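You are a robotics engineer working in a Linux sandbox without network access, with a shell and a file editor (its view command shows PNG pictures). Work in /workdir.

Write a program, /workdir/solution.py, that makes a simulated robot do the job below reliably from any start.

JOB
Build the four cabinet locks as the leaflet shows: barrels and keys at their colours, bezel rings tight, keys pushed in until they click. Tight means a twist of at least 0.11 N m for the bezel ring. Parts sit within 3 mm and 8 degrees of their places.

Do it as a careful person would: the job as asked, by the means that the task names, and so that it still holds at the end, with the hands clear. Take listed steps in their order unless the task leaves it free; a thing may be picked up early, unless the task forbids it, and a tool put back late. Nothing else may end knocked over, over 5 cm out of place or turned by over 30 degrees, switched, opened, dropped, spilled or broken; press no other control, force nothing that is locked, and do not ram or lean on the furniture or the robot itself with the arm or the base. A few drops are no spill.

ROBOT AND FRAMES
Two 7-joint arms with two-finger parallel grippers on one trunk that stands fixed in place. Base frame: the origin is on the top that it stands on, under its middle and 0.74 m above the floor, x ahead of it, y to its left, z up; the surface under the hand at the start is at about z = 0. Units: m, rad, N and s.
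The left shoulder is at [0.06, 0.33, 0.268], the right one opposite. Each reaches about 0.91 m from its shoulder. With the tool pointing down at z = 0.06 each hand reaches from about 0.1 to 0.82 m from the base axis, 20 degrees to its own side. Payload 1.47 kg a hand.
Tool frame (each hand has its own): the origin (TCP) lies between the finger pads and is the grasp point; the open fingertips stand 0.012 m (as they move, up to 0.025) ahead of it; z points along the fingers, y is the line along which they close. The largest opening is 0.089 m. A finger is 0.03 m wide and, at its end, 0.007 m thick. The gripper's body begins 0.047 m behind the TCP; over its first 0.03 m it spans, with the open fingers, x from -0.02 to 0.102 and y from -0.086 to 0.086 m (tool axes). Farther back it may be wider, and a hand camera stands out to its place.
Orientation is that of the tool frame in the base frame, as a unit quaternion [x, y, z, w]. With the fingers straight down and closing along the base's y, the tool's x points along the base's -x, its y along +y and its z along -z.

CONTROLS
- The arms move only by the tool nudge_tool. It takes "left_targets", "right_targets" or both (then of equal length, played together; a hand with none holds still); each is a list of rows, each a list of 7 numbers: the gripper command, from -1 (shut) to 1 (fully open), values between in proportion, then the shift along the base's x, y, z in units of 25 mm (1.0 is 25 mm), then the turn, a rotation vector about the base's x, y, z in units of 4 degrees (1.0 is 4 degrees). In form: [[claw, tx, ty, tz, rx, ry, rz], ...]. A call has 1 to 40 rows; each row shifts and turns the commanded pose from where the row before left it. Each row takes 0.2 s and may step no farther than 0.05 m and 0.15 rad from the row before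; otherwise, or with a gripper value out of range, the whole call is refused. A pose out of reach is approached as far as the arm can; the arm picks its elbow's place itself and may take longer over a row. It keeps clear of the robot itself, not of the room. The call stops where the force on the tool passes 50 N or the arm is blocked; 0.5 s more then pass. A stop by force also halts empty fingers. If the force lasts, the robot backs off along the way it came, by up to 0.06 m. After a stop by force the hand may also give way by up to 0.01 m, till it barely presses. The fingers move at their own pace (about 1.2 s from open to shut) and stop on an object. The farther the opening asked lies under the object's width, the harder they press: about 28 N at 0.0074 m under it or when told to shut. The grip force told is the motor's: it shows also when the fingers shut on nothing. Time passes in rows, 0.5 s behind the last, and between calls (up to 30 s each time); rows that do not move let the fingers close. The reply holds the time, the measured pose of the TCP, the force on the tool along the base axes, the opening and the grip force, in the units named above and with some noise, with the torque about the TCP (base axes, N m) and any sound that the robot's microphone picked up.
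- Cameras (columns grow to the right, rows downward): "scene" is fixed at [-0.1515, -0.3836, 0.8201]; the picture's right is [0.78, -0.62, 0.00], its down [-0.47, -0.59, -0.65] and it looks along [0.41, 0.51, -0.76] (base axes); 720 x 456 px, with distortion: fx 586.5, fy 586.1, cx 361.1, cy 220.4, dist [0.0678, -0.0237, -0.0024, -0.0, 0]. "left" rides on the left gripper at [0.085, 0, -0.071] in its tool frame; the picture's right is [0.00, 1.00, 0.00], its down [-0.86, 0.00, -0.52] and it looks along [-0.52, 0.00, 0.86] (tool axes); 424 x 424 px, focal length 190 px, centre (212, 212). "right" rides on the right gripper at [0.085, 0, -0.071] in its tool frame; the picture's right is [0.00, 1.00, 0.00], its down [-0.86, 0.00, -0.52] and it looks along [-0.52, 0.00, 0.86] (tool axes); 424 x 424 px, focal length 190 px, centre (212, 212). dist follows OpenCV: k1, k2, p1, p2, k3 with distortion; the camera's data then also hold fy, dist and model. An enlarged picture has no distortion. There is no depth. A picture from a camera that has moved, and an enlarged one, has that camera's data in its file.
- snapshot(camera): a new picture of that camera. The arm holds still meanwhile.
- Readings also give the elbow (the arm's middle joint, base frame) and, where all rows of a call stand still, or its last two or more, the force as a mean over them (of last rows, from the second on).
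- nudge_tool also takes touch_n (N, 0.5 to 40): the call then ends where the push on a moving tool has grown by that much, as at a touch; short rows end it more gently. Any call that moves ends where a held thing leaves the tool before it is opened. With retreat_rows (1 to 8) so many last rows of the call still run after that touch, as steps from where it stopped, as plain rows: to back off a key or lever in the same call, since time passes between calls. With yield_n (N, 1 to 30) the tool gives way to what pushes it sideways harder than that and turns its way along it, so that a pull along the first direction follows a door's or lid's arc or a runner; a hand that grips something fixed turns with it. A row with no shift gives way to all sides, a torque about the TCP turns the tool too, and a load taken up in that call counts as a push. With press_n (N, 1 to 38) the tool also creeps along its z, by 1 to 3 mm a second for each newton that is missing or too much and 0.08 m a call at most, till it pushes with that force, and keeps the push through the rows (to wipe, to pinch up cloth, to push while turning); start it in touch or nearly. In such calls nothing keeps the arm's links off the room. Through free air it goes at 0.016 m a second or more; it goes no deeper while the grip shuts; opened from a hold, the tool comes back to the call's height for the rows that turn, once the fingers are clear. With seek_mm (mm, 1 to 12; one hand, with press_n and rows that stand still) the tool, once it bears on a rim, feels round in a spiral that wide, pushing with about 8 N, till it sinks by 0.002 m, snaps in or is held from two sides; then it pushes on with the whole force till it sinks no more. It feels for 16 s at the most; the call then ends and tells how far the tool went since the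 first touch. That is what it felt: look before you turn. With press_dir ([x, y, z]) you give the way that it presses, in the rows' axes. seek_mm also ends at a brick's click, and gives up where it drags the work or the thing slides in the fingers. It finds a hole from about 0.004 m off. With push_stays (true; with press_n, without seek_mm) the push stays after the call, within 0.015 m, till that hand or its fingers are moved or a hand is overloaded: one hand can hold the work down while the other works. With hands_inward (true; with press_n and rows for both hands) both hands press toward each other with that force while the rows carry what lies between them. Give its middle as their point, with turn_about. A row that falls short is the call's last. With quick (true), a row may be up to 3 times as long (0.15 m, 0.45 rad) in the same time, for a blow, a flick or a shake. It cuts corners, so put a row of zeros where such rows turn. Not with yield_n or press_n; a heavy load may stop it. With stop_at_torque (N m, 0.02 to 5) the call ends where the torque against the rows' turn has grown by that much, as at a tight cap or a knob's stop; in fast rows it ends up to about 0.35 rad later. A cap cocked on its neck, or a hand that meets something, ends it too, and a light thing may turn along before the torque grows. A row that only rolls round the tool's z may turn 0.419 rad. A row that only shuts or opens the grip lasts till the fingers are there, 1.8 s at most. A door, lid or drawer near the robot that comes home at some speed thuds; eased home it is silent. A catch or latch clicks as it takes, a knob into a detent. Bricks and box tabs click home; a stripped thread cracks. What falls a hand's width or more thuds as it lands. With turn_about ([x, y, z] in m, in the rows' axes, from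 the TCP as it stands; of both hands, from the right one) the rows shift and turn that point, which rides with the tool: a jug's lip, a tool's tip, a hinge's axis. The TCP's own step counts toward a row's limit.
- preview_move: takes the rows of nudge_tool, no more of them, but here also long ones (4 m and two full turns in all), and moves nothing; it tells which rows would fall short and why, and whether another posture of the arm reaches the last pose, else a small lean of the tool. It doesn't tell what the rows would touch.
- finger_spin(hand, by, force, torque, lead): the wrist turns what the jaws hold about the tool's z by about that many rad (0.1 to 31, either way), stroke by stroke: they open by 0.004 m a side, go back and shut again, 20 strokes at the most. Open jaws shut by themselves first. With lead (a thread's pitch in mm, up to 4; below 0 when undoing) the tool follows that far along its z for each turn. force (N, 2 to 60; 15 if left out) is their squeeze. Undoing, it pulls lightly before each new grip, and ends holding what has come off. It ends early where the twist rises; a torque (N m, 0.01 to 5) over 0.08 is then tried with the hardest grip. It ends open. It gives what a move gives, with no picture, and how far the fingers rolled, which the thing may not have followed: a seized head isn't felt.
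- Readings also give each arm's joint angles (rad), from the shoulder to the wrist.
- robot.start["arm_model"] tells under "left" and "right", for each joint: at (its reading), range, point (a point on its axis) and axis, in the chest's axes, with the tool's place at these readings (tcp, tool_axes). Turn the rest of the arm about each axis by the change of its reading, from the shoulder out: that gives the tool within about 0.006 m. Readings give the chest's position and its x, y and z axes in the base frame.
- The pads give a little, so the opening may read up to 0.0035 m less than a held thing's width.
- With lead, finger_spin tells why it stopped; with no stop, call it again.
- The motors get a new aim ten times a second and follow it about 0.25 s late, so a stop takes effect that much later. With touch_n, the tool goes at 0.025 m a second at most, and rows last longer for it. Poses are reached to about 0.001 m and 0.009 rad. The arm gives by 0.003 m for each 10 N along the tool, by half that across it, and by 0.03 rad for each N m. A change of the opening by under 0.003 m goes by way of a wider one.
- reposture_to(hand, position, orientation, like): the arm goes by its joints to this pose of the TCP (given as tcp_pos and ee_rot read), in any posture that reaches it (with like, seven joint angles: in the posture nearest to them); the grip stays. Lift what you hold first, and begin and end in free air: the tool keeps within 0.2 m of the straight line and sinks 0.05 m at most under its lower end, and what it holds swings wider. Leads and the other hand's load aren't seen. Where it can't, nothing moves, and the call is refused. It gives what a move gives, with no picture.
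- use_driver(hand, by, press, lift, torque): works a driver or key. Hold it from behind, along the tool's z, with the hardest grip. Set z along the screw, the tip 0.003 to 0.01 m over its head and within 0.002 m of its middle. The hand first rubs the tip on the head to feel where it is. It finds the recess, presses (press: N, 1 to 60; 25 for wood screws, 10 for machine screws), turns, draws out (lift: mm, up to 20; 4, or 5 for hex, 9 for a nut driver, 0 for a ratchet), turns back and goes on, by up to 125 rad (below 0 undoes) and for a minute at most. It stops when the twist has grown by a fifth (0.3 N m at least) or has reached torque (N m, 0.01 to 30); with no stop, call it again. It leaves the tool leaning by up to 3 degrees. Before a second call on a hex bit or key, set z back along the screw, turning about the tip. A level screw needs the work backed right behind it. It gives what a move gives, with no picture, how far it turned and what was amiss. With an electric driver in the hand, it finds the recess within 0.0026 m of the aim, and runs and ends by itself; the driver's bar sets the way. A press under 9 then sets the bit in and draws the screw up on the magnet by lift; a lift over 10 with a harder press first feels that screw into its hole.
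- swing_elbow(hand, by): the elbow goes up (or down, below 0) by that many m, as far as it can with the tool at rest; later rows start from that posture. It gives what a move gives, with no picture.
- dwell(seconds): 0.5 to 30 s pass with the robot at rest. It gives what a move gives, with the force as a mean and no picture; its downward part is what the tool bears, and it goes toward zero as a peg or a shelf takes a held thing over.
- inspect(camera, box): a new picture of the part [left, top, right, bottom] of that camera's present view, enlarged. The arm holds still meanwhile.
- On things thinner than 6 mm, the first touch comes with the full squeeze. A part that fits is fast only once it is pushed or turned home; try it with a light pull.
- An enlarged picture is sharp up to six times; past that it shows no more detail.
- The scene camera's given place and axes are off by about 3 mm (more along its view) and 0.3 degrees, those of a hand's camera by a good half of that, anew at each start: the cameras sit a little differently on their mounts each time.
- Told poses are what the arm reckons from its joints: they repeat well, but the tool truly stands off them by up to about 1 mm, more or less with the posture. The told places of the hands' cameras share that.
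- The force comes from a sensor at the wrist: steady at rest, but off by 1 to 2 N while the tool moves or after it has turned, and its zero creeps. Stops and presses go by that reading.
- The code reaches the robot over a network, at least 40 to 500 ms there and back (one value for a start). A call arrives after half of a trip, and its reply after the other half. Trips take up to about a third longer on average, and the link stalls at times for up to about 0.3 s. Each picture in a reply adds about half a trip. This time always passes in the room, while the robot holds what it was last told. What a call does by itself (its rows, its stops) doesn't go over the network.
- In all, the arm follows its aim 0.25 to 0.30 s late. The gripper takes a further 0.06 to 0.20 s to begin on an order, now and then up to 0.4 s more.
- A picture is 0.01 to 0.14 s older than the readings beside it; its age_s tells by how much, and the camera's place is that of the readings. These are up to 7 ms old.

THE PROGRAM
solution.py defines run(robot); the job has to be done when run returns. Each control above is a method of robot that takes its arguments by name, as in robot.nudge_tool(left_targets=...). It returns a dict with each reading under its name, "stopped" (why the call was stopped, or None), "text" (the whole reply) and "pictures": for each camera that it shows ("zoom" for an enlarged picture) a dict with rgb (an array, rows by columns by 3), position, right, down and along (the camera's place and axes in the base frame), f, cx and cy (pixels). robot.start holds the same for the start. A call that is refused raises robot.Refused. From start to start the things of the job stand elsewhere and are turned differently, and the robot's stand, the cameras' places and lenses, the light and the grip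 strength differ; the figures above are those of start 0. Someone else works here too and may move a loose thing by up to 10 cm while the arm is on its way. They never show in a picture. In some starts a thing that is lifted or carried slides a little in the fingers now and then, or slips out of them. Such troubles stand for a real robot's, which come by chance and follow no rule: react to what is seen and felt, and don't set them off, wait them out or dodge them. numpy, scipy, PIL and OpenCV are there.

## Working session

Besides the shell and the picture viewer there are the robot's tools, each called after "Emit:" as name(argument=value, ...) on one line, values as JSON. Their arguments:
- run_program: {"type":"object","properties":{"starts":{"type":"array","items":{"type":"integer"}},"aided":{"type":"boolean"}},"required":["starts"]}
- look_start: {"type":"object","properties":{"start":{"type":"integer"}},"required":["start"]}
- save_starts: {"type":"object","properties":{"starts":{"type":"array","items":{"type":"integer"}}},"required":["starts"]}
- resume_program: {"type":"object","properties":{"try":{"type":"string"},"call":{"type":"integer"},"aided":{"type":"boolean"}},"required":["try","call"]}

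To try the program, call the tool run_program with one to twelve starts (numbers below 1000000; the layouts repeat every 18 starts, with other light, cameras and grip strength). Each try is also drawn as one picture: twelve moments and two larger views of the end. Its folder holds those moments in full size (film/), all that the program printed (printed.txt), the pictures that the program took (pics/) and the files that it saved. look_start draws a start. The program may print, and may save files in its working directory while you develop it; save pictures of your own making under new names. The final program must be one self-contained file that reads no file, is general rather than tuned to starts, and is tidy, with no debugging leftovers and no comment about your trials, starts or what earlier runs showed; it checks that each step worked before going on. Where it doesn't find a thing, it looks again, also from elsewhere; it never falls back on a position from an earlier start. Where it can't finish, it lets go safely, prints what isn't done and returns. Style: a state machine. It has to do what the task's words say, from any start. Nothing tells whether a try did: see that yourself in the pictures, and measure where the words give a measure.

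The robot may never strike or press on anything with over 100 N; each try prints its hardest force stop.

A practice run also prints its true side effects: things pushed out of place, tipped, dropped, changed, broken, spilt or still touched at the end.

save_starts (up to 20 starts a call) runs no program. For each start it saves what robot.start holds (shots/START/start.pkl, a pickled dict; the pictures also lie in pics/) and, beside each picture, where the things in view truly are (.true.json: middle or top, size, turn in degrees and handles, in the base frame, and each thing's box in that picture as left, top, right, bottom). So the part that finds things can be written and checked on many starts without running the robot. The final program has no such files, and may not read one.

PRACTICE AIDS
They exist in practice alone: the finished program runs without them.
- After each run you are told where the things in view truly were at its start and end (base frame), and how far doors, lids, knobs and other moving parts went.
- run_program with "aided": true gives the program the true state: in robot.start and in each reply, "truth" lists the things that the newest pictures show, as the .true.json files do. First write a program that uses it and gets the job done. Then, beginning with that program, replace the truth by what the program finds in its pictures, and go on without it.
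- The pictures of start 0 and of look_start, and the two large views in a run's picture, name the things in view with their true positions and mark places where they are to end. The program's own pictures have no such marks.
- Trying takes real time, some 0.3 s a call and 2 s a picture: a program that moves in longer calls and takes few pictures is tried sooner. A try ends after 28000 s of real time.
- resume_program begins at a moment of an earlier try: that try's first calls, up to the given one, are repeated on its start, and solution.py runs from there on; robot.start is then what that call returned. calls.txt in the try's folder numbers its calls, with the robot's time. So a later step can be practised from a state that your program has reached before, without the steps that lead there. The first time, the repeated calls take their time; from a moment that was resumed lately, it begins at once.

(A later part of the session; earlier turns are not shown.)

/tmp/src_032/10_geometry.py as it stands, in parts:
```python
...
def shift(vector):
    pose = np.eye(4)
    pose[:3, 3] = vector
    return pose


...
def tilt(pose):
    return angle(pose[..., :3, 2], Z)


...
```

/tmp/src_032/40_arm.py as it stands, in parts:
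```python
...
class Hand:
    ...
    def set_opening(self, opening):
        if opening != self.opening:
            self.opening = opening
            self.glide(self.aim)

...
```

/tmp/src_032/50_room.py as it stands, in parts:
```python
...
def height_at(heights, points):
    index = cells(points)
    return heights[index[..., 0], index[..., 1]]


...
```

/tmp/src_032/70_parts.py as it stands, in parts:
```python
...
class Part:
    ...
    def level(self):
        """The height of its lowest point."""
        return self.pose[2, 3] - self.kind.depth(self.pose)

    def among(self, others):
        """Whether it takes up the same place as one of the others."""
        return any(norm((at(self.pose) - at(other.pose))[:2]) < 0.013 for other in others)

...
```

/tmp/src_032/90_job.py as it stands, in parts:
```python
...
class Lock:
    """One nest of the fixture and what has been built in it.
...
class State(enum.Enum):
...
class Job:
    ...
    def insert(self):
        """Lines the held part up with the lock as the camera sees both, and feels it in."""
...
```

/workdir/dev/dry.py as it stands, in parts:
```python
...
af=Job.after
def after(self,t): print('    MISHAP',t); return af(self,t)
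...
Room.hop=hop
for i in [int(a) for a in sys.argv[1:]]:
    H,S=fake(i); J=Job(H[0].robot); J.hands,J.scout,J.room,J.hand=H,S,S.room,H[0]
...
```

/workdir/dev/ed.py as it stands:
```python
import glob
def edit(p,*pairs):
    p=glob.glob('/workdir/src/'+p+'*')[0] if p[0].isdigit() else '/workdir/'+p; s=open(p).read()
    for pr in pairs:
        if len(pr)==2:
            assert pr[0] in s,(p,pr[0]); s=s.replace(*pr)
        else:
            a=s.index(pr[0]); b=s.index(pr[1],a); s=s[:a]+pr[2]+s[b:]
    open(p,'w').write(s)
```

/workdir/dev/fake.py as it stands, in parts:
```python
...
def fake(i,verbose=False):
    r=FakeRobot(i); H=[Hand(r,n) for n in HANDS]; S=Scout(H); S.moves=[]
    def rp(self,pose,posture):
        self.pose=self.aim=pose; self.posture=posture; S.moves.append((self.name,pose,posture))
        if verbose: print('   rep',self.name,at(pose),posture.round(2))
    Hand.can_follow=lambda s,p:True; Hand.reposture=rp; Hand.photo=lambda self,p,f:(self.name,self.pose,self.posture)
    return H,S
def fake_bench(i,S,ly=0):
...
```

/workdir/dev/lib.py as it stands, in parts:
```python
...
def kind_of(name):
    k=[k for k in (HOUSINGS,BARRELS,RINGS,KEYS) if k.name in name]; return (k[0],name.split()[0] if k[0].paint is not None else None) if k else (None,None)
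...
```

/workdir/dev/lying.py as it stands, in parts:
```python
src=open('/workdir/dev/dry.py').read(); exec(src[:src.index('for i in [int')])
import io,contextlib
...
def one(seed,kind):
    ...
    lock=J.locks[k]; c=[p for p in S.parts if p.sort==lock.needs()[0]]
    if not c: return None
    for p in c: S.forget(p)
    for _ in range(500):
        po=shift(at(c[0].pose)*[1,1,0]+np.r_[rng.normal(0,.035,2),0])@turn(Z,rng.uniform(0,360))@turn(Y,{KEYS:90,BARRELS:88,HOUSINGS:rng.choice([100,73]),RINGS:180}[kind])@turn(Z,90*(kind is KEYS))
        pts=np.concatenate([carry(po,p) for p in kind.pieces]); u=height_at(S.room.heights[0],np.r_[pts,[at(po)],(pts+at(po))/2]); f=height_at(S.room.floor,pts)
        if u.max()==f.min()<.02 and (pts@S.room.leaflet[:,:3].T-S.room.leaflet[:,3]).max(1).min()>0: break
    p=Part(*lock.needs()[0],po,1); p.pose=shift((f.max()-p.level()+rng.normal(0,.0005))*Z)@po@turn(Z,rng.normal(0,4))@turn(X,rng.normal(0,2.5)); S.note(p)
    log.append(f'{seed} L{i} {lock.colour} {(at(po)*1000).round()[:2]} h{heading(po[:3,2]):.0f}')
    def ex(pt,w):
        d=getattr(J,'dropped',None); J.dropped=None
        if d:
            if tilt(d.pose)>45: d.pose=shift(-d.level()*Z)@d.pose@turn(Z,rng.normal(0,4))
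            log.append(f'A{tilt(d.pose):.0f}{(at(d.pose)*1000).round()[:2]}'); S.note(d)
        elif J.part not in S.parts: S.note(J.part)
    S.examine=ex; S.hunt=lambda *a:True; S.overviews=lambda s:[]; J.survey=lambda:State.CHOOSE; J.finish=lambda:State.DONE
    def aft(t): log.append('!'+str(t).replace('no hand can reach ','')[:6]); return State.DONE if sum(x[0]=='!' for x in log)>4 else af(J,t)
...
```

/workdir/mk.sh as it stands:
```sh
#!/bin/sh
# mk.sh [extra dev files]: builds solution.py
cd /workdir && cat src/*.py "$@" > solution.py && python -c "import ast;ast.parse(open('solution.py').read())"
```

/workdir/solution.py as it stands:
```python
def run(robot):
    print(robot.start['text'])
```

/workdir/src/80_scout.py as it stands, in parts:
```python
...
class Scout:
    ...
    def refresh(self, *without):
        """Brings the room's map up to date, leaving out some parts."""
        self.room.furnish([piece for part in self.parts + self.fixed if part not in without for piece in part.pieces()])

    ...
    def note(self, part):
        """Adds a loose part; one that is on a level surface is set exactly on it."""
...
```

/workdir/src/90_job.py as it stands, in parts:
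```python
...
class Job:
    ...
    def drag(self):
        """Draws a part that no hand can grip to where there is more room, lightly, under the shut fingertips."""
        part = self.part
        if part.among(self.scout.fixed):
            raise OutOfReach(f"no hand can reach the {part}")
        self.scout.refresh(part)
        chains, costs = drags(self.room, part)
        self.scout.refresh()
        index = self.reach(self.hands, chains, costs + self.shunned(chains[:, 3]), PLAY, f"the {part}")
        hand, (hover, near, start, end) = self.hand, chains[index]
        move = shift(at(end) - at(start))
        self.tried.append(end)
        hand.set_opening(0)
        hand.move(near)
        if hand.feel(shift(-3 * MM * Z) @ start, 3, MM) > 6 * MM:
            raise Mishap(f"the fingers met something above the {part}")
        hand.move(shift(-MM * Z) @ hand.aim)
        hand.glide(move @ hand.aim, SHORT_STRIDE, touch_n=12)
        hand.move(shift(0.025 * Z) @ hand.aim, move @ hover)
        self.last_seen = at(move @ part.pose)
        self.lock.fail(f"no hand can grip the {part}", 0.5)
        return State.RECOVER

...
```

```bash
cd /workdir && python - <<'E'
import sys; sys.path.insert(0,'/workdir/dev')
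from ed import edit
edit('40',('''        """Moves through free air from one target to the next."""
''','''        """Moves through free air from one target to the next, where it shows if a touch has shifted the hand."""
'''),('''hand was stopped: {self.stopped}")
''','''hand was stopped: {self.stopped}")
            drift = (at(self.pose) - at(target)) * [1, 1, 0]
            if norm(drift) > 1.5 * MM:
                self.aim = shift(drift) @ target
'''))
E
./mk.sh; cat dev/scramble.py
```

```text
def true_sort(name):
    k=[k for k in (HOUSINGS,BARRELS,RINGS,KEYS) if k.name in name]
    return (k[0],name.split()[0] if k[0].paint is not None else None) if k else (None,None)
def scramble(job,L,counts,marginal=False,zones=(.55,.25,.2)):
    """practice only: lets parts fall from carrying height; needs an aided run"""
    scout,room=job.scout,job.room; G=globals(); TAG[0]='survey'
    rng=np.random.default_rng(int(abs(job.robot.start['pictures']['scene']['position'][1])*1e6)); T=[]
    views=[]
    for t in TILES:
        v=scout.overview(t)
        if v: views.append(v); T+=[t for t in LAST['r']['truth'] if t not in T]
    scout.overviews([]); scout.map_bench(views); scout.calibrate(views); scout.find_cups(views)
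    job.locks=[Lock(c,scout.fixture@shift(y*MM*Y)) for c,y in zip(scout.colours,NEST_ROW)]; job.lock=job.locks[0]
    def part_of(t):
        k,c=true_sort(t['name']); up=k is KEYS and t['tilt']<20
        return Part(k,c,shift(np.array(t['centre'])+[0,0,.015*up])@turn(Z,t['yaw']+90*up)@turn(Y,t['tilt']),.7)
    for t in T:
        if true_sort(t['name'])[0]: scout.note(part_of(t))
    todo=[]
    for k,n in zip((HOUSINGS,BARRELS,RINGS,KEYS),counts):
        c=[p for p in scout.parts if p.kind is k and tilt(p.pose)<3]; rng.shuffle(c); todo+=c[:n]
    ps=G['pad_spots']; fallen=[]
    for p in todo:
        try:
            if marginal and p.kind is not KEYS:
                side=rng.choice([.010,.013]); G['pad_spots']=lambda g:[s for s in ps(g) if abs(abs(s[1][0])-side)<1e-4]
            job.part=p; job.pick(); h=job.hand; L('holds',h.holds(),h.width)
            TAG[0]='held'; measure_load(h)
            f=at(scout.fixture); z=rng.choice(3,p=zones)
            spot=[np.r_[rng.uniform(.15,.45),rng.uniform(-.2,.25)+f[1],0],f+[rng.uniform(-.04,.04),rng.uniform(-.11,.11),.03],f+[rng.uniform(-.06,.12),rng.choice([-.19,.2]),.02]][z]
            pitch=rng.choice([0,-20,-45,-70]); ch=np.array([[shift(spot+.1*Z)@tool_turn(y,pitch)] for y in AROUND])
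            job.reach([h],ch,rng.uniform(0,3,len(ch)),h.width,'spot'); measure_load(h)
        except Mishap as e: L('scramble:',e); h=job.hand
        G['pad_spots']=ps
        h.load=None; h.set_opening(.05); h.glide(shift(.04*Z)@h.aim); h.set_opening(.03); TAG[0]='after'
        if p in scout.parts: continue
        if scout.overview(at(h.pose)):
            for t in LAST['r']['truth']:
                if true_sort(t['name'])==p.sort and not part_of(t).among([q for q in scout.parts if q.sort==p.sort]):
                    q=part_of(t); scout.parts.append(q); scout.refresh(); fallen.append(q); L('fell',t,'from',(at(h.pose)*1000).round())
    return fallen,rng
```

```bash
cd /workdir
cat > dev/rnd.py <<'E'
# dry planning on random layouts
src=open('/workdir/dev/dry.py').read(); exec(src[:src.index('for i in [int')]); Job.reach_grasp=rg
POOL=collections.defaultdict(list)
for i in range(18):
    H,S=fake(i); T=fake_bench(i,S)
    for t in T:
        k,c=kind_of(t['name'])
        if k and k is not KEYS: POOL[k].append(np.array(t['centre'])-at(S.fixture))
def one(seed):
    rng=np.random.default_rng(seed); i=int(rng.integers(18)); H,S=fake(i); J=Job(H[0].robot); J.hands,J.scout,J.room,J.hand=H,S,S.room,H[0]; log=[f'{seed} L{i}']
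    for h in H: h.set_opening(.03); h.posture=h.rest; h.pose=h.aim=h.rest_pose
    T=fake_bench(i,S); J.locks=[Lock(c,S.fixture@shift(y*MM*Y)) for c,y in zip(S.colours,NEST_ROW)]
    for c,x in zip(('green','red','blue','yellow'),(-.051,.003,.057,.111)):
        S.note(Part(KEYS,c,S.fixture@shift([x,-.2645,.048]),1)); S.fixed.append(Part(CUPS,None,S.fixture@shift([x,-.205,.015])))
    S.refresh()
    for k,c in [(HOUSINGS,None)]*4+[(BARRELS,c) for c in COLOURS]+[(RINGS,None)]*4:
        while True:
            p=(POOL[k][rng.integers(len(POOL[k]))]+at(S.fixture)+rng.normal(0,.012,3))*[1,1,0]; pts=k.points*1.1+p
            u=height_at(S.room.heights[0],np.r_[pts,[p]]); f=height_at(S.room.floor,pts)
            if u.max()==f.min()<.02 and ((pts+.017*Z)@S.room.leaflet[:,:3].T-S.room.leaflet[:,3]).max(1).min()>0: break
        S.note(Part(k,c,shift(p+(f.min()-k.foot)*Z),1))
    def ex(pt,w):
        d=getattr(J,'dropped',None); J.dropped=None
        if d and not d.among(S.fixed):
            if tilt(d.pose)>45: d.pose=shift(-d.level()*Z)@d.pose
            S.note(d)
        elif J.part not in S.parts: S.note(J.part)
    S.examine=ex; S.hunt=lambda *a:True; S.overviews=lambda s:[]; J.survey=lambda:State.CHOOSE; J.finish=lambda:State.DONE
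    def aft(t):
        m=f'!{t} {(at(J.part.pose)*1000).round()[:2]}'.replace('no hand can reach ','')
        if m not in log: log.append(m)
        return af(J,t)
    dr=J.drag
    def drag():
        r=dr(); q=J.part; v=J.last_seen-at(q.pose); log.append(f'D {q}{(at(q.pose)*1000).round()[:2]}{(v*1000).round()[:2]}'); q.pose=shift(v)@q.pose; q.pose=shift((height_at(S.room.floor,at(q.pose))-q.level())*Z)@q.pose; return r
    J.drag=drag; J.after=aft; J.run(); return log,all(l.done==4 for l in J.locks)
n=0; seeds=eval(sys.argv[1])
for seed in seeds:
    log,ok=one(seed); n+=ok
    if len(log)>1: print(*log,ok,flush=True)
print(n,'of',len(seeds))
E
(timeout 570 python dev/rnd.py "range(0,36)" > /tmp/a.txt 2>&1 & timeout 570 python dev/rnd.py "range(36,72)" > /tmp/b.txt 2>&1; wait; cat /tmp/a.txt /tmp/b.txt)
```

```text
37 L2 !the housing [ 21. 251.] False
```

```bash
cd /workdir && sed -i 's/if len(log)>1: print(\*log,ok,flush=True)/print(*log,ok,flush=True)/' dev/rnd.py; (timeout 570 python dev/rnd.py "range(100,136)" > /tmp/a.txt 2>&1 & timeout 570 python dev/rnd.py "range(136,172)" > /tmp/b.txt 2>&1; wait; cat /tmp/a.txt /tmp/b.txt | grep -E "!|D |False"; cat /tmp/a.txt /tmp/b.txt | grep -c True)
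```

```text
72
```

```bash
cd /workdir && (timeout 1500 python dev/rnd.py "range(0,72)" > /tmp/a.txt 2>&1 &) ; cat src/60_*; ./mk.sh; awk 'length>120{print FILENAME":"FNR": "length}' src/*.py; python - <<'E'
import ast,re,collections
s=open('/workdir/solution.py').read(); t=ast.parse(s)
names=set()
for n in ast.walk(t):
    if isinstance(n,(ast.FunctionDef,ast.ClassDef)): names.add(n.name)
    elif isinstance(n,ast.Name) and isinstance(n.ctx,ast.Store): names.add(n.id)
    elif isinstance(n,ast.Attribute) and isinstance(n.ctx,ast.Store): names.add(n.attr)
    elif isinstance(n,ast.arg): names.add(n.arg)
load=collections.Counter([n.id for n in ast.walk(t) if isinstance(n,ast.Name) and isinstance(n.ctx,ast.Load)]+[n.attr for n in ast.walk(t) if isinstance(n,ast.Attribute) and isinstance(n.ctx,ast.Load)])
print([n for n in names if not load[n]])
print(re.findall(r'\.force\b.*',s))
E
python -m pyflakes solution.py 2>&1 | head
```

```text
# ---------------------------------------------------------------------------- the fixed things

COLOURS = ("red", "yellow", "green", "blue")
BOARD_HEIGHT = 0.008


def blobs(view, colour, height):
    """The outlines of the picture's patches of that colour, laid on a level plane."""
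    mask = cv2.morphologyEx(view.tint(colour).astype(np.uint8), cv2.MORPH_OPEN, np.ones((3, 3), np.uint8))
    contours = cv2.findContours(mask, cv2.RETR_EXTERNAL, cv2.CHAIN_APPROX_NONE)[0]
    return [view.on_level(contour[:, 0], height)[:, :2].astype(np.float32) for contour in contours]


def find_fixture(views):
    """The fixture's pose, tried from every patch of colour that has a colour mark's size."""
    best, best_score = None, 80
    firmness, reaches = doubt((9, 9, 2), (0.2, 0.2, 4)), (7, 5, 3, 2, 1.5)
    for view, colour in itertools.product(views, COLOURS):
        for blob in blobs(view, colour, PATCH[2]):
            middle, sides, degrees = cv2.minAreaRect(blob / MM)
            if abs(min(sides) - 15.5) > 3 or abs(max(sides) - 25.5) > 3:
                continue
            for flip, y in itertools.product((0, 180), NEST_ROW):
                pose = (shift(np.r_[middle, 0] * MM) @ turn(Z, degrees + flip + 90 * (sides[0] > sides[1]))
                        @ shift([-PATCH[0], -y * MM, 0]))
                pose = fit(view, FIXTURE, pose, firmness, reaches)
                if support(view, FIXTURE, pose) < 0.5:
                    continue
                score = sum((support(other, FIXTURE, fit(other, FIXTURE, pose, firmness, reaches)) - 0.45)
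                            * other.edges(FIXTURE, pose)[3].sum() for other in views)
                if score > best_score:
                    best, best_score = levelled(pose), score
    return best


def levelled(pose):
    return shift(at(pose) * [1, 1, 0]) @ turn(Z, heading(pose[:3, 0]))


def mark_colours(views, fixture):
    """The colour of the mark at each nest, or None unless all four show."""
    shares = np.zeros((4, 4))
    for view, (n, y), (c, colour) in itertools.product(views, enumerate(NEST_ROW), enumerate(COLOURS)):
        points = carry(fixture, PATCH + block((-5, y - 10, 0), (5, y + 10, 0.1), 2.5))
        if view.shows(points).all():
            shares[n, c] = max(shares[n, c], sample(view.tint(colour), view.project(points)).mean())
    order = max(itertools.permutations(range(4)), key=lambda order: shares[range(4), order].sum())
    return [COLOURS[c] for c in order] if np.sort(shares[range(4), order])[1] > 0.3 else None


def find_leaflet(views):
    """The pose of the middle of the leaflet's foot, x pointing behind it, from its rim,
    which is brighter and less blue than the bench."""
    slope = unit(np.array([LEAFLET_DEPTH, 0, LEAFLET_HEIGHT]))
    rim = [(y * Y, slope) for y in np.linspace(-0.19, 0.19, 16)]
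    rim += [(side * LEAFLET_WIDTH / 2 * Y + s * slope, -side * Y)
            for side in (-1, 1) for s in np.linspace(0.02, 0.1, 5)]
    rim, inward = (np.array(column) for column in zip(*rim))
    papers = [np.dstack([view.logs.min(2), 2 * (view.logs[..., 0] - view.logs[..., 2])]) for view in views]

    def contrast(places, step):
        poses = np.array([shift([x, y, 0]) @ turn(Z, yaw) for x, y, yaw in places])
        sides = [carry(poses, rim + step * inward), carry(poses, rim - step * inward)]
        total, count = 0, 0
        for view, paper in zip(views, papers):
            shown = view.shows(sides[0]) & view.shows(sides[1])
            inside, outside = (sample(paper, view.project(points)) for points in sides)
            total, count = total + shown * np.clip((inside - outside).min(-1), -0.05, 0.25), count + shown
        return (total / np.maximum(count, 1)).mean(1)

    places = np.array(list(itertools.product(np.arange(0.3, 0.68, 0.015), np.arange(-0.4, 0.4, 0.02), range(-24, 25, 4))))
    place = places[contrast(places, 0.012).argmax()]
    for step in (0.006, 0.003):
        places = place + np.array(list(itertools.product(range(-4, 5), repeat=3))) * step * [0.5, 0.8, 150]
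        scores = contrast(places, step)
        place = places[scores > scores.max() - 0.003].mean(0)
    return shift([place[0], place[1], 0]) @ turn(Z, place[2]) if scores.max() > 0.06 else None


def find_boards(views):
    """The corner points of the wooden boards."""
    wood = np.zeros(MAP_SIZE, np.float32)
    for view in views:
        for blob in blobs(view, "wood", BOARD_HEIGHT):
            if cv2.contourArea(blob / MM) > 900 and blob[:, 0].min() > 0.02:
                stamp(wood, raised(blob, 1))
    contours = cv2.findContours(wood.astype(np.uint8), cv2.RETR_EXTERNAL, cv2.CHAIN_APPROX_SIMPLE)[0]
    return [raised(cv2.boxPoints(cv2.minAreaRect(contour))[:, ::-1] * MM + MAP_CORNER, BOARD_HEIGHT)
            for contour in contours]


def calibrate(views, fixture):
    """How a camera truly sits against its told pose, from views of the fixture; also its pose."""
    told, skew, guess = [view.camera for view in views], np.eye(4), fixture
    firm_fixture, firm_skew = doubt((9, 9, 0.05), (0.1, 0.1, 2)), doubt((2, 2, 3), (0.25, 0.25, 0.25))
    for view in views:
        apparent = slide(view.coarse(at(fixture), 0.7 * MM), FIXTURE, fixture, 0.012)
        view.camera = shift(at(fixture) - at(apparent)) @ view.camera
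    for reach in (2.5, 2, 1.5, 1, 0.8, 0.8):
        matrix, vector = np.zeros((12, 12)), np.zeros(12)
        matrix[:6, :6], vector[:6] = firm_fixture, firm_fixture @ step_between(fixture, guess)
        matrix[6:, 6:] = firm_skew
        for view, camera in zip(views, told):
            axes, lever = camera[:3, :3], np.cross(np.eye(3), at(fixture) - at(camera))
            effect = np.c_[np.eye(6), np.block([[-axes, lever @ axes], [np.zeros((3, 3)), -axes]])]
            stiffness, force = pull(view, FIXTURE, fixture, reach * MM)
            present = effect[:, 6:] @ step_between(np.eye(4), inv(camera) @ view.camera)
            matrix += effect.T @ stiffness @ effect
            vector += effect.T @ (force + stiffness @ present)
        solution = np.linalg.solve(matrix, vector)
        fixture, skew = nudged(fixture, solution[:6]), nudged(np.eye(4), solution[6:])
        for view, camera in zip(views, told):
            view.camera = camera @ skew
    return skew, fixture


src/60_bench.py:71: 122
src/70_parts.py:153: 121
src/70_parts.py:189: 123
['search', 'pick', 'recover', 'survey', 'finish', '__init__', 'set_aside', 'tighten', 'press_home', 'straighten', '__str__', 'drag', 'insert', 'check', '_', 'choose']
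['.force = np.array(reply[self.name + "_contact_force"])', '.force)', '.force)']
python3.13: No module named pyflakes
```

```bash
cd /workdir; cat /tmp/a.txt | tail -15; ps aux | grep rnd | head; cat mk.sh; wc -l src/*; awk 'length>120{print FILENAME": "FNR": "length}' src/*
```

```text
0 L15 True
agent    26268  0.0  0.0   7696  3208 ?        S    13:27   0:00 timeout 1500 python dev/rnd.py range(0,72)
agent    26298  0.0  0.0   4320  2648 ?        S    13:28   0:00 grep rnd
#!/bin/sh
# mk.sh [extra dev files]: builds solution.py
cd /workdir && cat src/*.py "$@" > solution.py && python -c "import ast;ast.parse(open('solution.py').read())"
   130 src/10_geometry.py
   158 src/20_shapes.py
   246 src/30_vision.py
   255 src/40_arm.py
   236 src/50_room.py
   116 src/60_bench.py
   198 src/70_parts.py
   197 src/80_scout.py
   174 src/85_grasps.py
   530 src/90_job.py
  2240 total
src/60_bench.py: 71: 122
src/70_parts.py: 153: 121
src/70_parts.py: 189: 123
```

```bash
cd /workdir; cat src/10_geometry.py src/20_shapes.py src/30_vision.py
```

```text
"""Builds four cabinet locks: housings, then barrels, bezel rings and keys.

Parts are found and measured by fitting their outlines to the pictures of the hand cameras.
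Every move is checked against a model of the arms and a height map of the bench.
The job itself is the state machine in class Job.  Lengths are in m, angles in degrees,
and a pose is a 4 x 4 matrix.
"""
import collections
import enum
import functools
import itertools

import cv2
import numpy as np
from scipy.linalg import block_diag
from scipy.spatial.distance import cdist
from scipy.spatial.transform import Rotation

MM = 0.001
X, Y, Z = np.eye(3)
HANDS = ("left", "right")
inv, norm = np.linalg.inv, np.linalg.norm


# ---------------------------------------------------------------------------- geometry

def unit(v):
    return v / (norm(v, axis=-1, keepdims=True) + 1e-12)


def shift(vector):
    pose = np.eye(4)
    pose[:3, 3] = vector
    return pose


def turn(axis, degrees):
    pose = np.eye(4)
    pose[:3, :3] = cv2.Rodrigues(np.radians(degrees) * np.asarray(axis, float))[0]
    return pose


def at(pose):
    return pose[..., :3, 3]


def moved_to(pose, point):
    return shift(point - at(pose)) @ pose


def turned_about(pose, point, axis, degrees):
    return shift(point) @ turn(axis, degrees) @ shift(-point) @ pose


def carry(pose, points):
    """The points, given in a pose's own frame, in the outer frame; for a stack of poses a stack of them."""
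    return points @ np.swapaxes(pose[..., :3, :3], -1, -2) + (at(pose) if pose.ndim == 2 else at(pose)[:, None])


def nudged(pose, step):
    """The pose after a shift step[:3] and a turn step[3:] (rad) about its own origin."""
    return moved_to(turn(step[3:], np.degrees(1)) @ pose, at(pose) + step[:3])


def step_between(first, second):
    spin = Rotation.from_matrix(second[:3, :3] @ first[:3, :3].T).as_rotvec()
    return np.r_[at(second) - at(first), spin]


def angle(a, b):
    return np.degrees(np.arccos(np.clip(np.sum(unit(a) * unit(b), axis=-1), -1, 1)))


def heading(vector):
    return np.degrees(np.arctan2(vector[1], vector[0]))


def half_turn(degrees):
    """The angle brought into -90..90, for things that look the same after half a turn."""
    return (degrees + 90) % 180 - 90


def tilt(pose):
    return angle(pose[..., :3, 2], Z)


def pointed(pose, direction):
    """The pose turned the shortest way until its z points along the direction."""
    axis = unit(np.cross(pose[:3, 2], direction) + 1e-9 * pose[:3, 1])
    return turned_about(pose, at(pose), axis, angle(pose[:3, 2], direction))


def crossing(eyes, spots):
    """The point nearest to the lines from each eye through its spot."""
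    flatteners = [1.001 * np.eye(3) - np.outer(way, way) for way in unit(np.subtract(spots, eyes))]
    return np.linalg.solve(sum(flatteners), sum(f @ spot for f, spot in zip(flatteners, spots)))


def resampled(loop, spacing):
    """Evenly spaced points on a closed polyline, and its direction at each."""
    sides = np.roll(loop, -1, axis=0) - loop
    ends = np.cumsum(norm(sides, axis=1))
    count = max(4, int(ends[-1] / spacing))
    along = (np.arange(count) + 0.5) * ends[-1] / count
    side = np.searchsorted(ends, along)
    direction = unit(sides[side])
    return loop[side] + sides[side] - direction * (ends[side] - along)[:, None], direction


def circle(radius):
    angles = np.radians(np.arange(0, 360, 7.5))
    return radius * np.c_[np.cos(angles), np.sin(angles)]


def oblong(width, depth, corner=0.0, middle=(0, 0)):
    angles = np.radians(np.arange(7.5, 360, 15) if corner else np.arange(45, 360, 90))
    out = np.c_[np.cos(angles), np.sin(angles)]
    return np.sign(out) * [width / 2 - corner, depth / 2 - corner] + corner * out + middle


def grid(point, reach, step):
    """A level square of points around one."""
    ticks = np.arange(-reach, reach, step)
    return point + np.stack(np.meshgrid(ticks, ticks, 0.0), -1)[:, :, 0]


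def raised(outline, height):
    return np.c_[outline, np.full(len(outline), height)]


# ---------------------------------------------------------------------------- shapes

class Shape:
    """The edges by which a thing is known.  It is given in mm, z up from its foot.

    An edge sample is a row: point, direction, weight, and 1 where its left side is dark.
    """

    def __init__(self, origin=0.0, spacing=1.2):
        self.origin, self.spacing = origin, spacing * MM
        self.solids, self.lumps = [], []
        self.edges, self.faces, self.owner = np.zeros((0, 8)), np.zeros((0, 2, 3)), np.zeros(0)

    def _loop(self, outline, height, weight, facing, rim, dark=0):
        if not weight:
            return
        points, along = resampled(raised(outline, height - self.origin) * MM, self.spacing)
        ones = np.ones(len(points))
        face = np.outer(ones, facing * Z)
        self.edges = np.r_[self.edges, np.c_[points, along, weight * ones, dark * ones]]
        self.faces = np.r_[self.faces, np.stack([face, np.cross(along, Z) if rim else face], 1)]
        self.owner = np.r_[self.owner, (len(self.solids) - 1) * ones]

    def prism(self, outline, low, high, weights):
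        """A convex outline swept along z; weights are for its lower rim, sides and upper rim."""
        low_z, high_z = (low - self.origin) * MM, (high - self.origin) * MM
        outward = unit(circle(1)[::2])
        planes = np.r_[np.c_[raised(outward, 0), (outline @ outward.T).max(0) * MM],
                       [[0, 0, 1, high_z], [0, 0, -1, -low_z]]]
        self.solids.append((outline * MM, low_z, high_z, weights[1], planes))
        self._loop(outline, low, weights[0], -1, True)
        self._loop(outline, high, weights[2], 1, True)
        return self

    def mark(self, outline, height, weight, dark=0, facing=1):
        """A line on an end face of the last prism."""
        self._loop(outline, height, weight, facing, False, dark)
        return self

    def bands(self, outline, heights):
        """Lines that run round the side of the last prism."""
        for height in heights:
            self._loop(outline, height, 1, 0, True)
        return self

    def lump(self, points, weight):
        """A rounded convex piece, of which only the contour shows."""
        self.lumps.append(((points - self.origin * Z) * MM, weight))
        return self

    def pieces(self):
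        """The corner points of each convex piece."""
        return ([np.r_[raised(outline, low), raised(outline, high)] for outline, low, high, *_ in self.solids]
                + [cloud for cloud, _ in self.lumps])

    def outline(self, pose, eye):
        """The edge samples seen from the eye, in the base frame."""
        eye = (eye - at(pose)) @ pose[:3, :3]
        sight = unit(eye - self.edges[:, :3])
        shown = (np.einsum("nfk,nk->nf", self.faces, sight) > 0.1).any(1)
        rows, owners = [self.edges[shown]], [self.owner[shown]]
        for index, (outline, low, high, weight, _) in enumerate(self.solids):
            sides = np.roll(outline, -1, axis=0) - outline
            to_eye = eye[:2] - outline
            front = sides[:, 1] * to_eye[:, 0] > sides[:, 0] * to_eye[:, 1]
            heights = np.arange(low + self.spacing / 2, high, self.spacing)
            for x, y in outline[(front != np.roll(front, 1)) & (weight > 0)]:
                rows.append(np.array([[x, y, z, 0, 0, 1, weight, 0] for z in heights]))
                owners.append(np.full(len(heights), index))
        across = unit(np.cross(eye, [0.36, 0.48, 0.8]))
        screen = np.c_[across, np.cross(unit(eye), across)]
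        for cloud, weight in self.lumps:
            flat = cloud @ screen / ((eye - cloud) @ unit(eye))[:, None]
            hull = cv2.convexHull(flat.astype(np.float32), returnPoints=False)[:, 0]
            points, along = resampled(cloud[hull], self.spacing)
            rows.append(np.c_[points, along, np.tile([weight, 0], (len(points), 1))])
            owners.append(np.full(len(points), -1))
        rows, owners = np.concatenate(rows), np.concatenate(owners)
        free = np.ones(len(rows), bool)
        for index, solid in enumerate(self.solids):
            free &= (owners == index) | ~behind(rows[:, :3], eye, solid[4])
        rows = rows[free]
        return np.c_[carry(pose, rows[:, :3]), rows[:, 3:6] @ pose[:3, :3].T, rows[:, 6:]]


def behind(points, eye, planes):
    """Which points a convex solid (rows of outward normal and offset) hides from the eye."""
    slack = planes[:, 3] - 0.05 * MM - points @ planes[:, :3].T
    rate = (eye - points) @ planes[:, :3].T + 1e-12
    crossing = slack / rate
    return np.where(rate < 0, crossing, 0).max(1) < np.where(rate > 0, crossing, 1).min(1)


def slab(outline, thickness, edge=0.0):
    """Points of a flat piece that stands in the y-z plane and has rounded edges."""
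    outward = unit(np.roll(outline, -1, axis=0) - np.roll(outline, 1, axis=0))[:, ::-1] * [1, -1]
    layers = [np.c_[np.full(len(outline), np.sign(a) * (thickness / 2 - edge) + edge * np.sin(a)),
                    outline - outward * edge * (1 - np.cos(a))]
              for a in np.radians([-80, -45, -10, 10, 45, 80])]
    return np.concatenate(layers)


def with_neck(shape, foot=0):
    return (shape.prism(circle(14), foot + 14.4, foot + 17.3, (0.7, 0.7, 1))
            .prism(circle(10.55), foot + 17.3, foot + 35.3, (0.3, 0.7, 1)))


def with_bore(shape):
    return shape.mark(circle(7.85), 35.3, 0.7).mark(circle(6.9), 34.4, 2, dark=1)


def with_cap(shape):
    return shape.prism(circle(7.2), 30.3, 33, (1.3, 4, 0.3)).prism(circle(6.9), 33, 34.1, (0, 0, 1))


FOOT = np.clip(circle(11), [-9.5, -11], [9.5, 11])
HOUSING = with_bore(with_neck(Shape(17.5).prism(circle(10.7), 0.7, 14.4, (0.25, 0.4, 0))
                              .mark(circle(9.9), 0, 1, facing=-1)))
SEATED_HOUSING = with_bore(with_neck(Shape(17.5)))
HOUSING_FOOT = (Shape(17.5, 0.7).prism(FOOT, 0.7, 14.4, (1, 1, 0))
                .prism(circle(14), 14.4, 17.3, (0, 0, 0)))
THREAD = (Shape(17.5).prism(circle(14), 14.4, 17.3, (0, 0, 0)).prism(circle(10.4), 17.3, 35.3, (0, 0, 0))
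          .bands(circle(10.4), (28, 30.2, 32.4)))
BARREL = with_cap(Shape(17, 0.8).prism(circle(5.5), 2.8, 4, (1, 2, 0)).prism(circle(6.3), 5.2, 30.3, (0.7, 0.3, 0)))
SEATED_BARREL = with_cap(with_neck(Shape(17), -5))
SLOT = Shape(17, 0.5).mark(oblong(7.8, 2.4), 34.1, 1, dark=1)
RING = (Shape(6.5).prism(circle(14.4), 0, 13, (0.25, 0.25, 1)).mark(circle(5.8), 12.8, 1.5)
        .mark(circle(12.2), 0, 1, facing=-1).mark(circle(10.9), 1.2, 0.5, facing=-1))
BOW_POINTS = slab(oblong(22.8, 22.4, 5.8, (0, 39.9)), 6.2, 1.6)[:, [1, 0, 2]]
BLADE_POINTS = slab(oblong(6.8, 29, 0, (0, 14.5)), 2)[:, [1, 0, 2]]
BOW = Shape(40).lump(BOW_POINTS, 1)
KEY = Shape(40).lump(BOW_POINTS, 1).lump(BLADE_POINTS, 0.7)
CUP = Shape(7).prism(circle(11), 0, 14, (1, 1, 0.7)).mark(circle(7.7), 14, 0.5)
HOLDER = Shape(40).prism(oblong(17, 13), 0, 23, (0, 0, 0))
NEST_ROW = (84, 28, -28, -84)
PATCH = np.array([-30, 0, 10.4]) * MM


def with_nest(shape, y, faint=0):
    return (shape.prism(oblong(29.9, 33.4, 0, (0, y)), 10, 22, (faint, 0, 1))
            .mark(oblong(21.9, 25.35, 0, (0, y)), 22, 0.5).mark(oblong(19, 22.5, 0, (0, y)), 21, faint))


def fixture_shape(faint):
    """The plate with its label, colour marks and nests; faint is the weight of its lesser edges."""
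    shape = Shape(0, 1.5).prism(oblong(92, 246), 0, 10, (faint, 0, faint))
    shape.mark(oblong(9.4, 70.5, 0, (35, 0)), 10.4, 1)
    for y in NEST_ROW:
        shape.mark(oblong(16.1, 26.1, 3, (-30, y)), 10.4, 1)
    for y in NEST_ROW:
        with_nest(shape, y, faint)
    return shape


NEST = with_nest(Shape(22), 0)
FIXTURE, WHOLE_FIXTURE = fixture_shape(0), fixture_shape(1)


# ---------------------------------------------------------------------------- pictures

PAD = 80
CAMERA_PLAY = 0.5 * MM
THIRDS = np.full(3, 1 / 3, np.float32)
BENCH_GREY = np.float32([-0.1, 0, 0.07])


class View:
    """A picture, its camera's pose (x right, y down, z along) and its brightness slopes."""

    def __init__(self, rgb, camera, focal, centre, screens=(), grey=BENCH_GREY, owner=None):
        self.rgb, self.camera, self.focal, self.centre = rgb, camera, focal, np.array(centre)
        self.screens, self.grey, self.owner = screens, grey, owner
        self.size = np.array(rgb.shape[1::-1])

    eye = property(lambda self: at(self.camera))
    logs = property(lambda self: self.developed()[0])
    slopes = property(lambda self: self.developed()[1])
    faint = property(lambda self: self.developed()[2])

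    @functools.lru_cache(maxsize=6)
    def developed(self):
        """The logarithms of the colours, their slopes, and the slope of a faint edge."""
        logs = cv2.GaussianBlur(np.log(self.rgb.astype(np.float32) + 15), (0, 0), 0.8)
        du, dv = (cv2.Scharr(logs, cv2.CV_32F, *order, scale=1 / 32) for order in ((1, 0), (0, 1)))
        return logs, (du, dv), 0.004 + 2 * float(np.median(np.hypot(du[::3, ::3], dv[::3, ::3])))

    def project(self, points):
        local = (points - self.eye) @ self.camera[:3, :3]
        return self.centre - 0.5 + self.focal * local[..., :2] / np.maximum(local[..., 2:], 1e-3)

    def on_level(self, pixels, height):
        """Where the rays through the pixels meet a level plane."""
        flat = (np.atleast_2d(pixels) + 0.5 - self.centre) / self.focal
        rays = raised(flat, 1) @ self.camera[:3, :3].T
        return self.eye + rays * (height - self.eye[2]) / rays[:, 2:]

    def grain(self, point):
        """The size of a pixel at that point."""
        return (point - self.eye) @ self.camera[:3, 2] / self.focal

    def shows(self, points, border=2):
        pixels = self.project(points)
        shown = ((pixels > border) & (pixels < self.size - 1 - border)).all(-1)
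        for planes in self.screens:
            shown &= ~behind(points.reshape(-1, 3), self.eye, planes).reshape(shown.shape)
        return shown

    def coarse(self, point, grain=0.55 * MM):
        """The same view, reduced until a pixel at the point is about that large."""
        side = 16 * max(4, round(self.size[0] * self.grain(point) / grain / 16))
        return self.reduced(side) if side < 0.8 * self.size[0] else self

    @functools.lru_cache(maxsize=4)
    def reduced(self, side):
        scale = side / self.size[0]
        rgb = cv2.resize(self.rgb.astype(np.float32), (side, side), interpolation=cv2.INTER_AREA)
        return View(rgb, self.camera, self.focal * scale, self.centre * scale, self.screens, self.grey)

    def tones(self, points):
        """The logarithms of red, green and blue at the points."""
        return sample(self.logs, self.project(points))

    def tint(self, colour):
        """1 where the picture has that colour, else 0."""
        return self.masks()[colour].astype(np.float32)

    def tint_around(self, colour, pixel, radius):
        return cv2.getRectSubPix(self.tint(colour), (2 * radius + 1,) * 2, np.clip(pixel, 0, self.size - 1).tolist())

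    @functools.lru_cache(maxsize=6)
    def masks(self):
        logs = self.logs - self.grey
        red, blue = (logs[..., k] - logs[..., 1] for k in (0, 2))
        yellowish = -blue - 1.5 * red > 0.1
        return {"red": (red > 0.38) & (red + blue > 0.3),
                "yellow": yellowish & (red > 0) & (blue < -0.38),
                "green": (red < -0.1) & (blue < -0.07) & (red + blue < -0.3),
                "blue": (blue - red > 0.28) & (blue > 0.12),
                "wood": ~yellowish & (red > 0.17) & (blue < -0.18) & (red - blue > 0.45) & (red + blue < 0.22)}

    def edges(self, shape, pose):
        """The shape's visible samples: points, pixels, normals, weights, dark sides."""
        rows = shape.outline(pose, self.eye)
        rows = rows[self.shows(rows[:, :3])]
        pixels = self.project(rows[:, :3])
        along = self.project(rows[:, :3] + 0.1 * MM * rows[:, 3:6]) - pixels
        length = norm(along, axis=1) * self.grain(at(pose)) / (0.1 * MM)
        weights = rows[:, 6] * np.minimum(length, 1) * shape.spacing / MM
        return rows[:, :3], pixels, unit(along)[:, ::-1] * [-1, 1], weights, rows[:, 7] > 0

    def strength(self, pixels, normals, dark, offsets):
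        """How strong an edge runs across each normal, at each offset along it."""
        spots = pixels[:, None] + normals[:, None] * offsets[:, None]
        du, dv = (sample(slope, spots) for slope in self.slopes)
        nu, nv = normals[:, :1, None], normals[:, 1:, None]
        across = du * nu + dv * nv
        return edge_strength(across, dv * nu - du * nv) * (~dark[:, None] | (across @ THIRDS > 0))

    @functools.lru_cache(maxsize=2)
    def fields(self):
        """Per pixel, 0..255 for an edge in each of 16 directions: any edge, and dark to light."""
        du, dv = self.slopes
        slope = np.sqrt((du * du + dv * dv) @ THIRDS)
        scale = 255 / (0.5 * cv2.dilate(slope, np.ones((5, 5), np.uint8)) + 0.5 * slope + self.faint)
        plain, rising, falling = [], [], []
        for c, s in circle(1)[:24:3].tolist():
            across = du * c + dv * s
            plain.append(np.pad((scale * edge_strength(across, dv * c - du * s)).astype(np.uint8), PAD))
            rising.append(plain[-1] * np.pad(across @ THIRDS > 0, PAD))
            falling.append(plain[-1] - rising[-1])
        return plain * 2, rising + falling


def sample(image, pixels):
    grid = pixels.reshape(-1, pixels.shape[-2], 2).astype(np.float32)
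    values = cv2.remap(image, grid, None, cv2.INTER_LINEAR, borderMode=cv2.BORDER_REPLICATE)
    return values.reshape(pixels.shape[:-1] + image.shape[2:])


def edge_strength(across, along):
    return np.maximum(np.sqrt(across ** 2 @ THIRDS) - 0.8 * np.sqrt(along ** 2 @ THIRDS), 0)


def match(view, shape, pose, reach):
    """Pairs the shape's samples with the picture's edges within reach.

    Gives the points, the directions across their edges, the gaps in those directions,
    the samples' weights and how clear (0..1) the edge found for each is.
    """
    points, pixels, normals, weights, dark = view.edges(shape, pose)
    if len(points) == 0:
        return points, points, weights, weights, weights
    grain = view.grain(at(pose))
    span = max(reach / grain, 1.5)
    offsets = np.linspace(-span, span, 2 * int(np.ceil(span / 0.7)) + 1)
    strength = view.strength(pixels, normals, dark, offsets)
    before, here, after = strength[:, :-2], strength[:, 1:-1], strength[:, 2:]
    clarity = np.where((here >= before) & (here > after), here ** 2 / (here ** 2 + view.faint ** 2), 0)
    best = (clarity * here ** 0.25 * np.exp(-1.5 * (offsets[1:-1] / span) ** 2)).argmax(1)
    before, here, after, clarity = (a[np.arange(len(best)), best] for a in (before, here, after, clarity))
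    fraction = np.clip((after - before) / (2 * (2 * here - before - after) + 1e-9), -0.5, 0.5)
    gaps = offsets[best + 1] + fraction * (offsets[1] - offsets[0])
    flat = (pixels + 0.5 - view.centre) / view.focal
    across = np.c_[normals, -(normals * flat).sum(1)] @ view.camera[:3, :3].T
    return points, across, gaps * view.grain(points), weights, clarity


def support(view, shape, pose, explained=()):
    """The share (0..1) of the shape's outline that the picture bears out.

    Where it runs along explained edges (rows of pixel and normal), it gets a low share.
    """
    grain = view.grain(at(pose))
    slack = max(0.3 * MM, 0.8 * grain)
    points, across, gaps, weights, clarity = match(view, shape, pose, 2.5 * slack)
    shares = clarity * np.exp(-0.5 * (gaps / slack) ** 2)
    if len(explained) and len(points):
        near = cdist(view.project(points), explained[:, :2]) < 1.2 * MM / grain + 1.5
        parallel = abs(across @ view.camera[:3, :2] @ explained[:, 2:].T) > 0.93
        shares = np.where((near & parallel).any(1), 0.3 * shares, shares)
    return float(weights @ shares / (weights.sum() + 3))


def pull(view, shape, pose, reach):
    """Normal equations for the step that lays the shape on the picture's edges."""
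    points, across, gaps, weights, clarity = match(view, shape, pose, reach)
    noise = max(0.3 * reach, 0.6 * view.grain(at(pose)))
    weights = weights * clarity / (1 + (gaps / noise) ** 2) / (2.5 * noise) ** 2
    rows = np.c_[across, np.cross(points - at(pose), across)]
    return rows.T @ (rows * weights[:, None]), rows.T @ (weights * gaps)


def doubt(millimetres, degrees, axes=np.eye(3)):
    """How firmly a fit keeps to its first guess, from its spread along and about three axes."""
    spread = np.r_[np.array(millimetres) * MM, np.radians(degrees)]
    both = np.kron(np.eye(2), axes)
    return both @ np.diag(spread ** -2.0) @ both.T


def fit(view, shape, guess, firmness, reaches=(2, 1.4, 1, 0.7, 0.5, 0.5), start=None):
    """The pose near the guess at which the shape's outline lies on the picture's edges."""
    pose = guess if start is None else start
    for reach in reaches:
        matrix, vector = pull(view, shape, pose, reach * MM)
        pose = nudged(pose, np.linalg.solve(firmness + matrix, firmness @ step_between(pose, guess) + vector))
    return pose


def fit_together(views, shape, guess, firmness, reaches, poses):
    """Like fit, with a pose for each view: they are turned alike, but their cameras may stand a little off."""
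    count = len(views)
    for reach in reaches:
        offsets = at(np.array(poses)) - at(np.mean(poses, axis=0))
        matrix = block_diag(firmness, np.eye(3 * count) / CAMERA_PLAY ** 2)
        vector = np.r_[firmness @ step_between(np.mean(poses, axis=0), guess), -offsets.ravel() / CAMERA_PLAY ** 2]
        effects = [np.c_[np.eye(6), np.kron(which, np.eye(6, 3))] for which in np.eye(count)]
        for view, pose, effect in zip(views, poses, effects):
            stiffness, force = pull(view, shape, pose, reach * MM)
            matrix, vector = matrix + effect.T @ stiffness @ effect, vector + effect.T @ force
        poses = [nudged(pose, effect @ np.linalg.solve(matrix, vector)) for pose, effect in zip(poses, effects)]
    return poses


def fit_spin(view, shape, pose, play):
    """Turns the shape about its own z to where it suits the view best; gives (share, pose)."""
    firmness = doubt((play, play, 0.2), (0.3, 0.3, 8), pose[:3, :3])
    poses = [fit(view, shape, pose @ turn(Z, spin), firmness, (2 * play, play, 0.5)) for spin in range(-90, 90, 10)]
    best = max(poses, key=lambda pose: support(view, shape, pose))
    best = fit(view, shape, best, firmness, (0.5, 0.5, 0.4))
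    return support(view, shape, best), best


def silhouette(pixels, size):
    return cv2.fillConvexPoly(np.zeros(size, np.uint8), cv2.convexHull(np.round(pixels).astype(np.int32)), 1)


def agreement(view, shape, pose, span, colour=None, paint=None):
    """How well (0..1) the outline suits the picture, for each shift of up to span pixels.

    With a colour, the piece spanned by the points of paint has to have it.
    """
    _, pixels, normals, weights, dark = view.edges(shape, pose)
    fields = view.fields()
    sector = np.round(np.arctan2(normals[:, 1], normals[:, 0]) * 8 / np.pi).astype(int) % 16
    corners = np.round(pixels).astype(int) + PAD - span
    total = np.zeros((2 * span + 1, 2 * span + 1), np.float32)
    for (u, v), k, weight, d in zip(corners.tolist(), sector.tolist(), weights.tolist(), dark.tolist()):
        total += weight * fields[d][k][v:v + 2 * span + 1, u:u + 2 * span + 1]
    if colour:
        spots = view.project(carry(pose, paint))
        middle, radius = spots.mean(0), int(np.ptp(spots, axis=0).max() / 1.6) + 1
        stencil = silhouette(spots - middle + radius, (2 * radius + 1,) * 2).astype(np.float32)
        filled = cv2.matchTemplate(view.tint_around(colour, middle, span + radius), stencil, cv2.TM_CCORR)
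        total *= np.minimum(1, 1.25 * filled / stencil.sum())
    return total / np.float32(255 * (weights.sum() + 3))


def slide(view, shape, pose, reach, colour=None, paint=None):
    """Slides the outline over the picture; gives the best pose within reach at the same height."""
    span = min(int(reach / view.grain(at(pose))) + 1, PAD)
    pixel = view.project(at(pose)) + cv2.minMaxLoc(agreement(view, shape, pose, span, colour, paint))[3] - span
    return moved_to(pose, view.on_level(pixel, pose[2, 3])[0])
```

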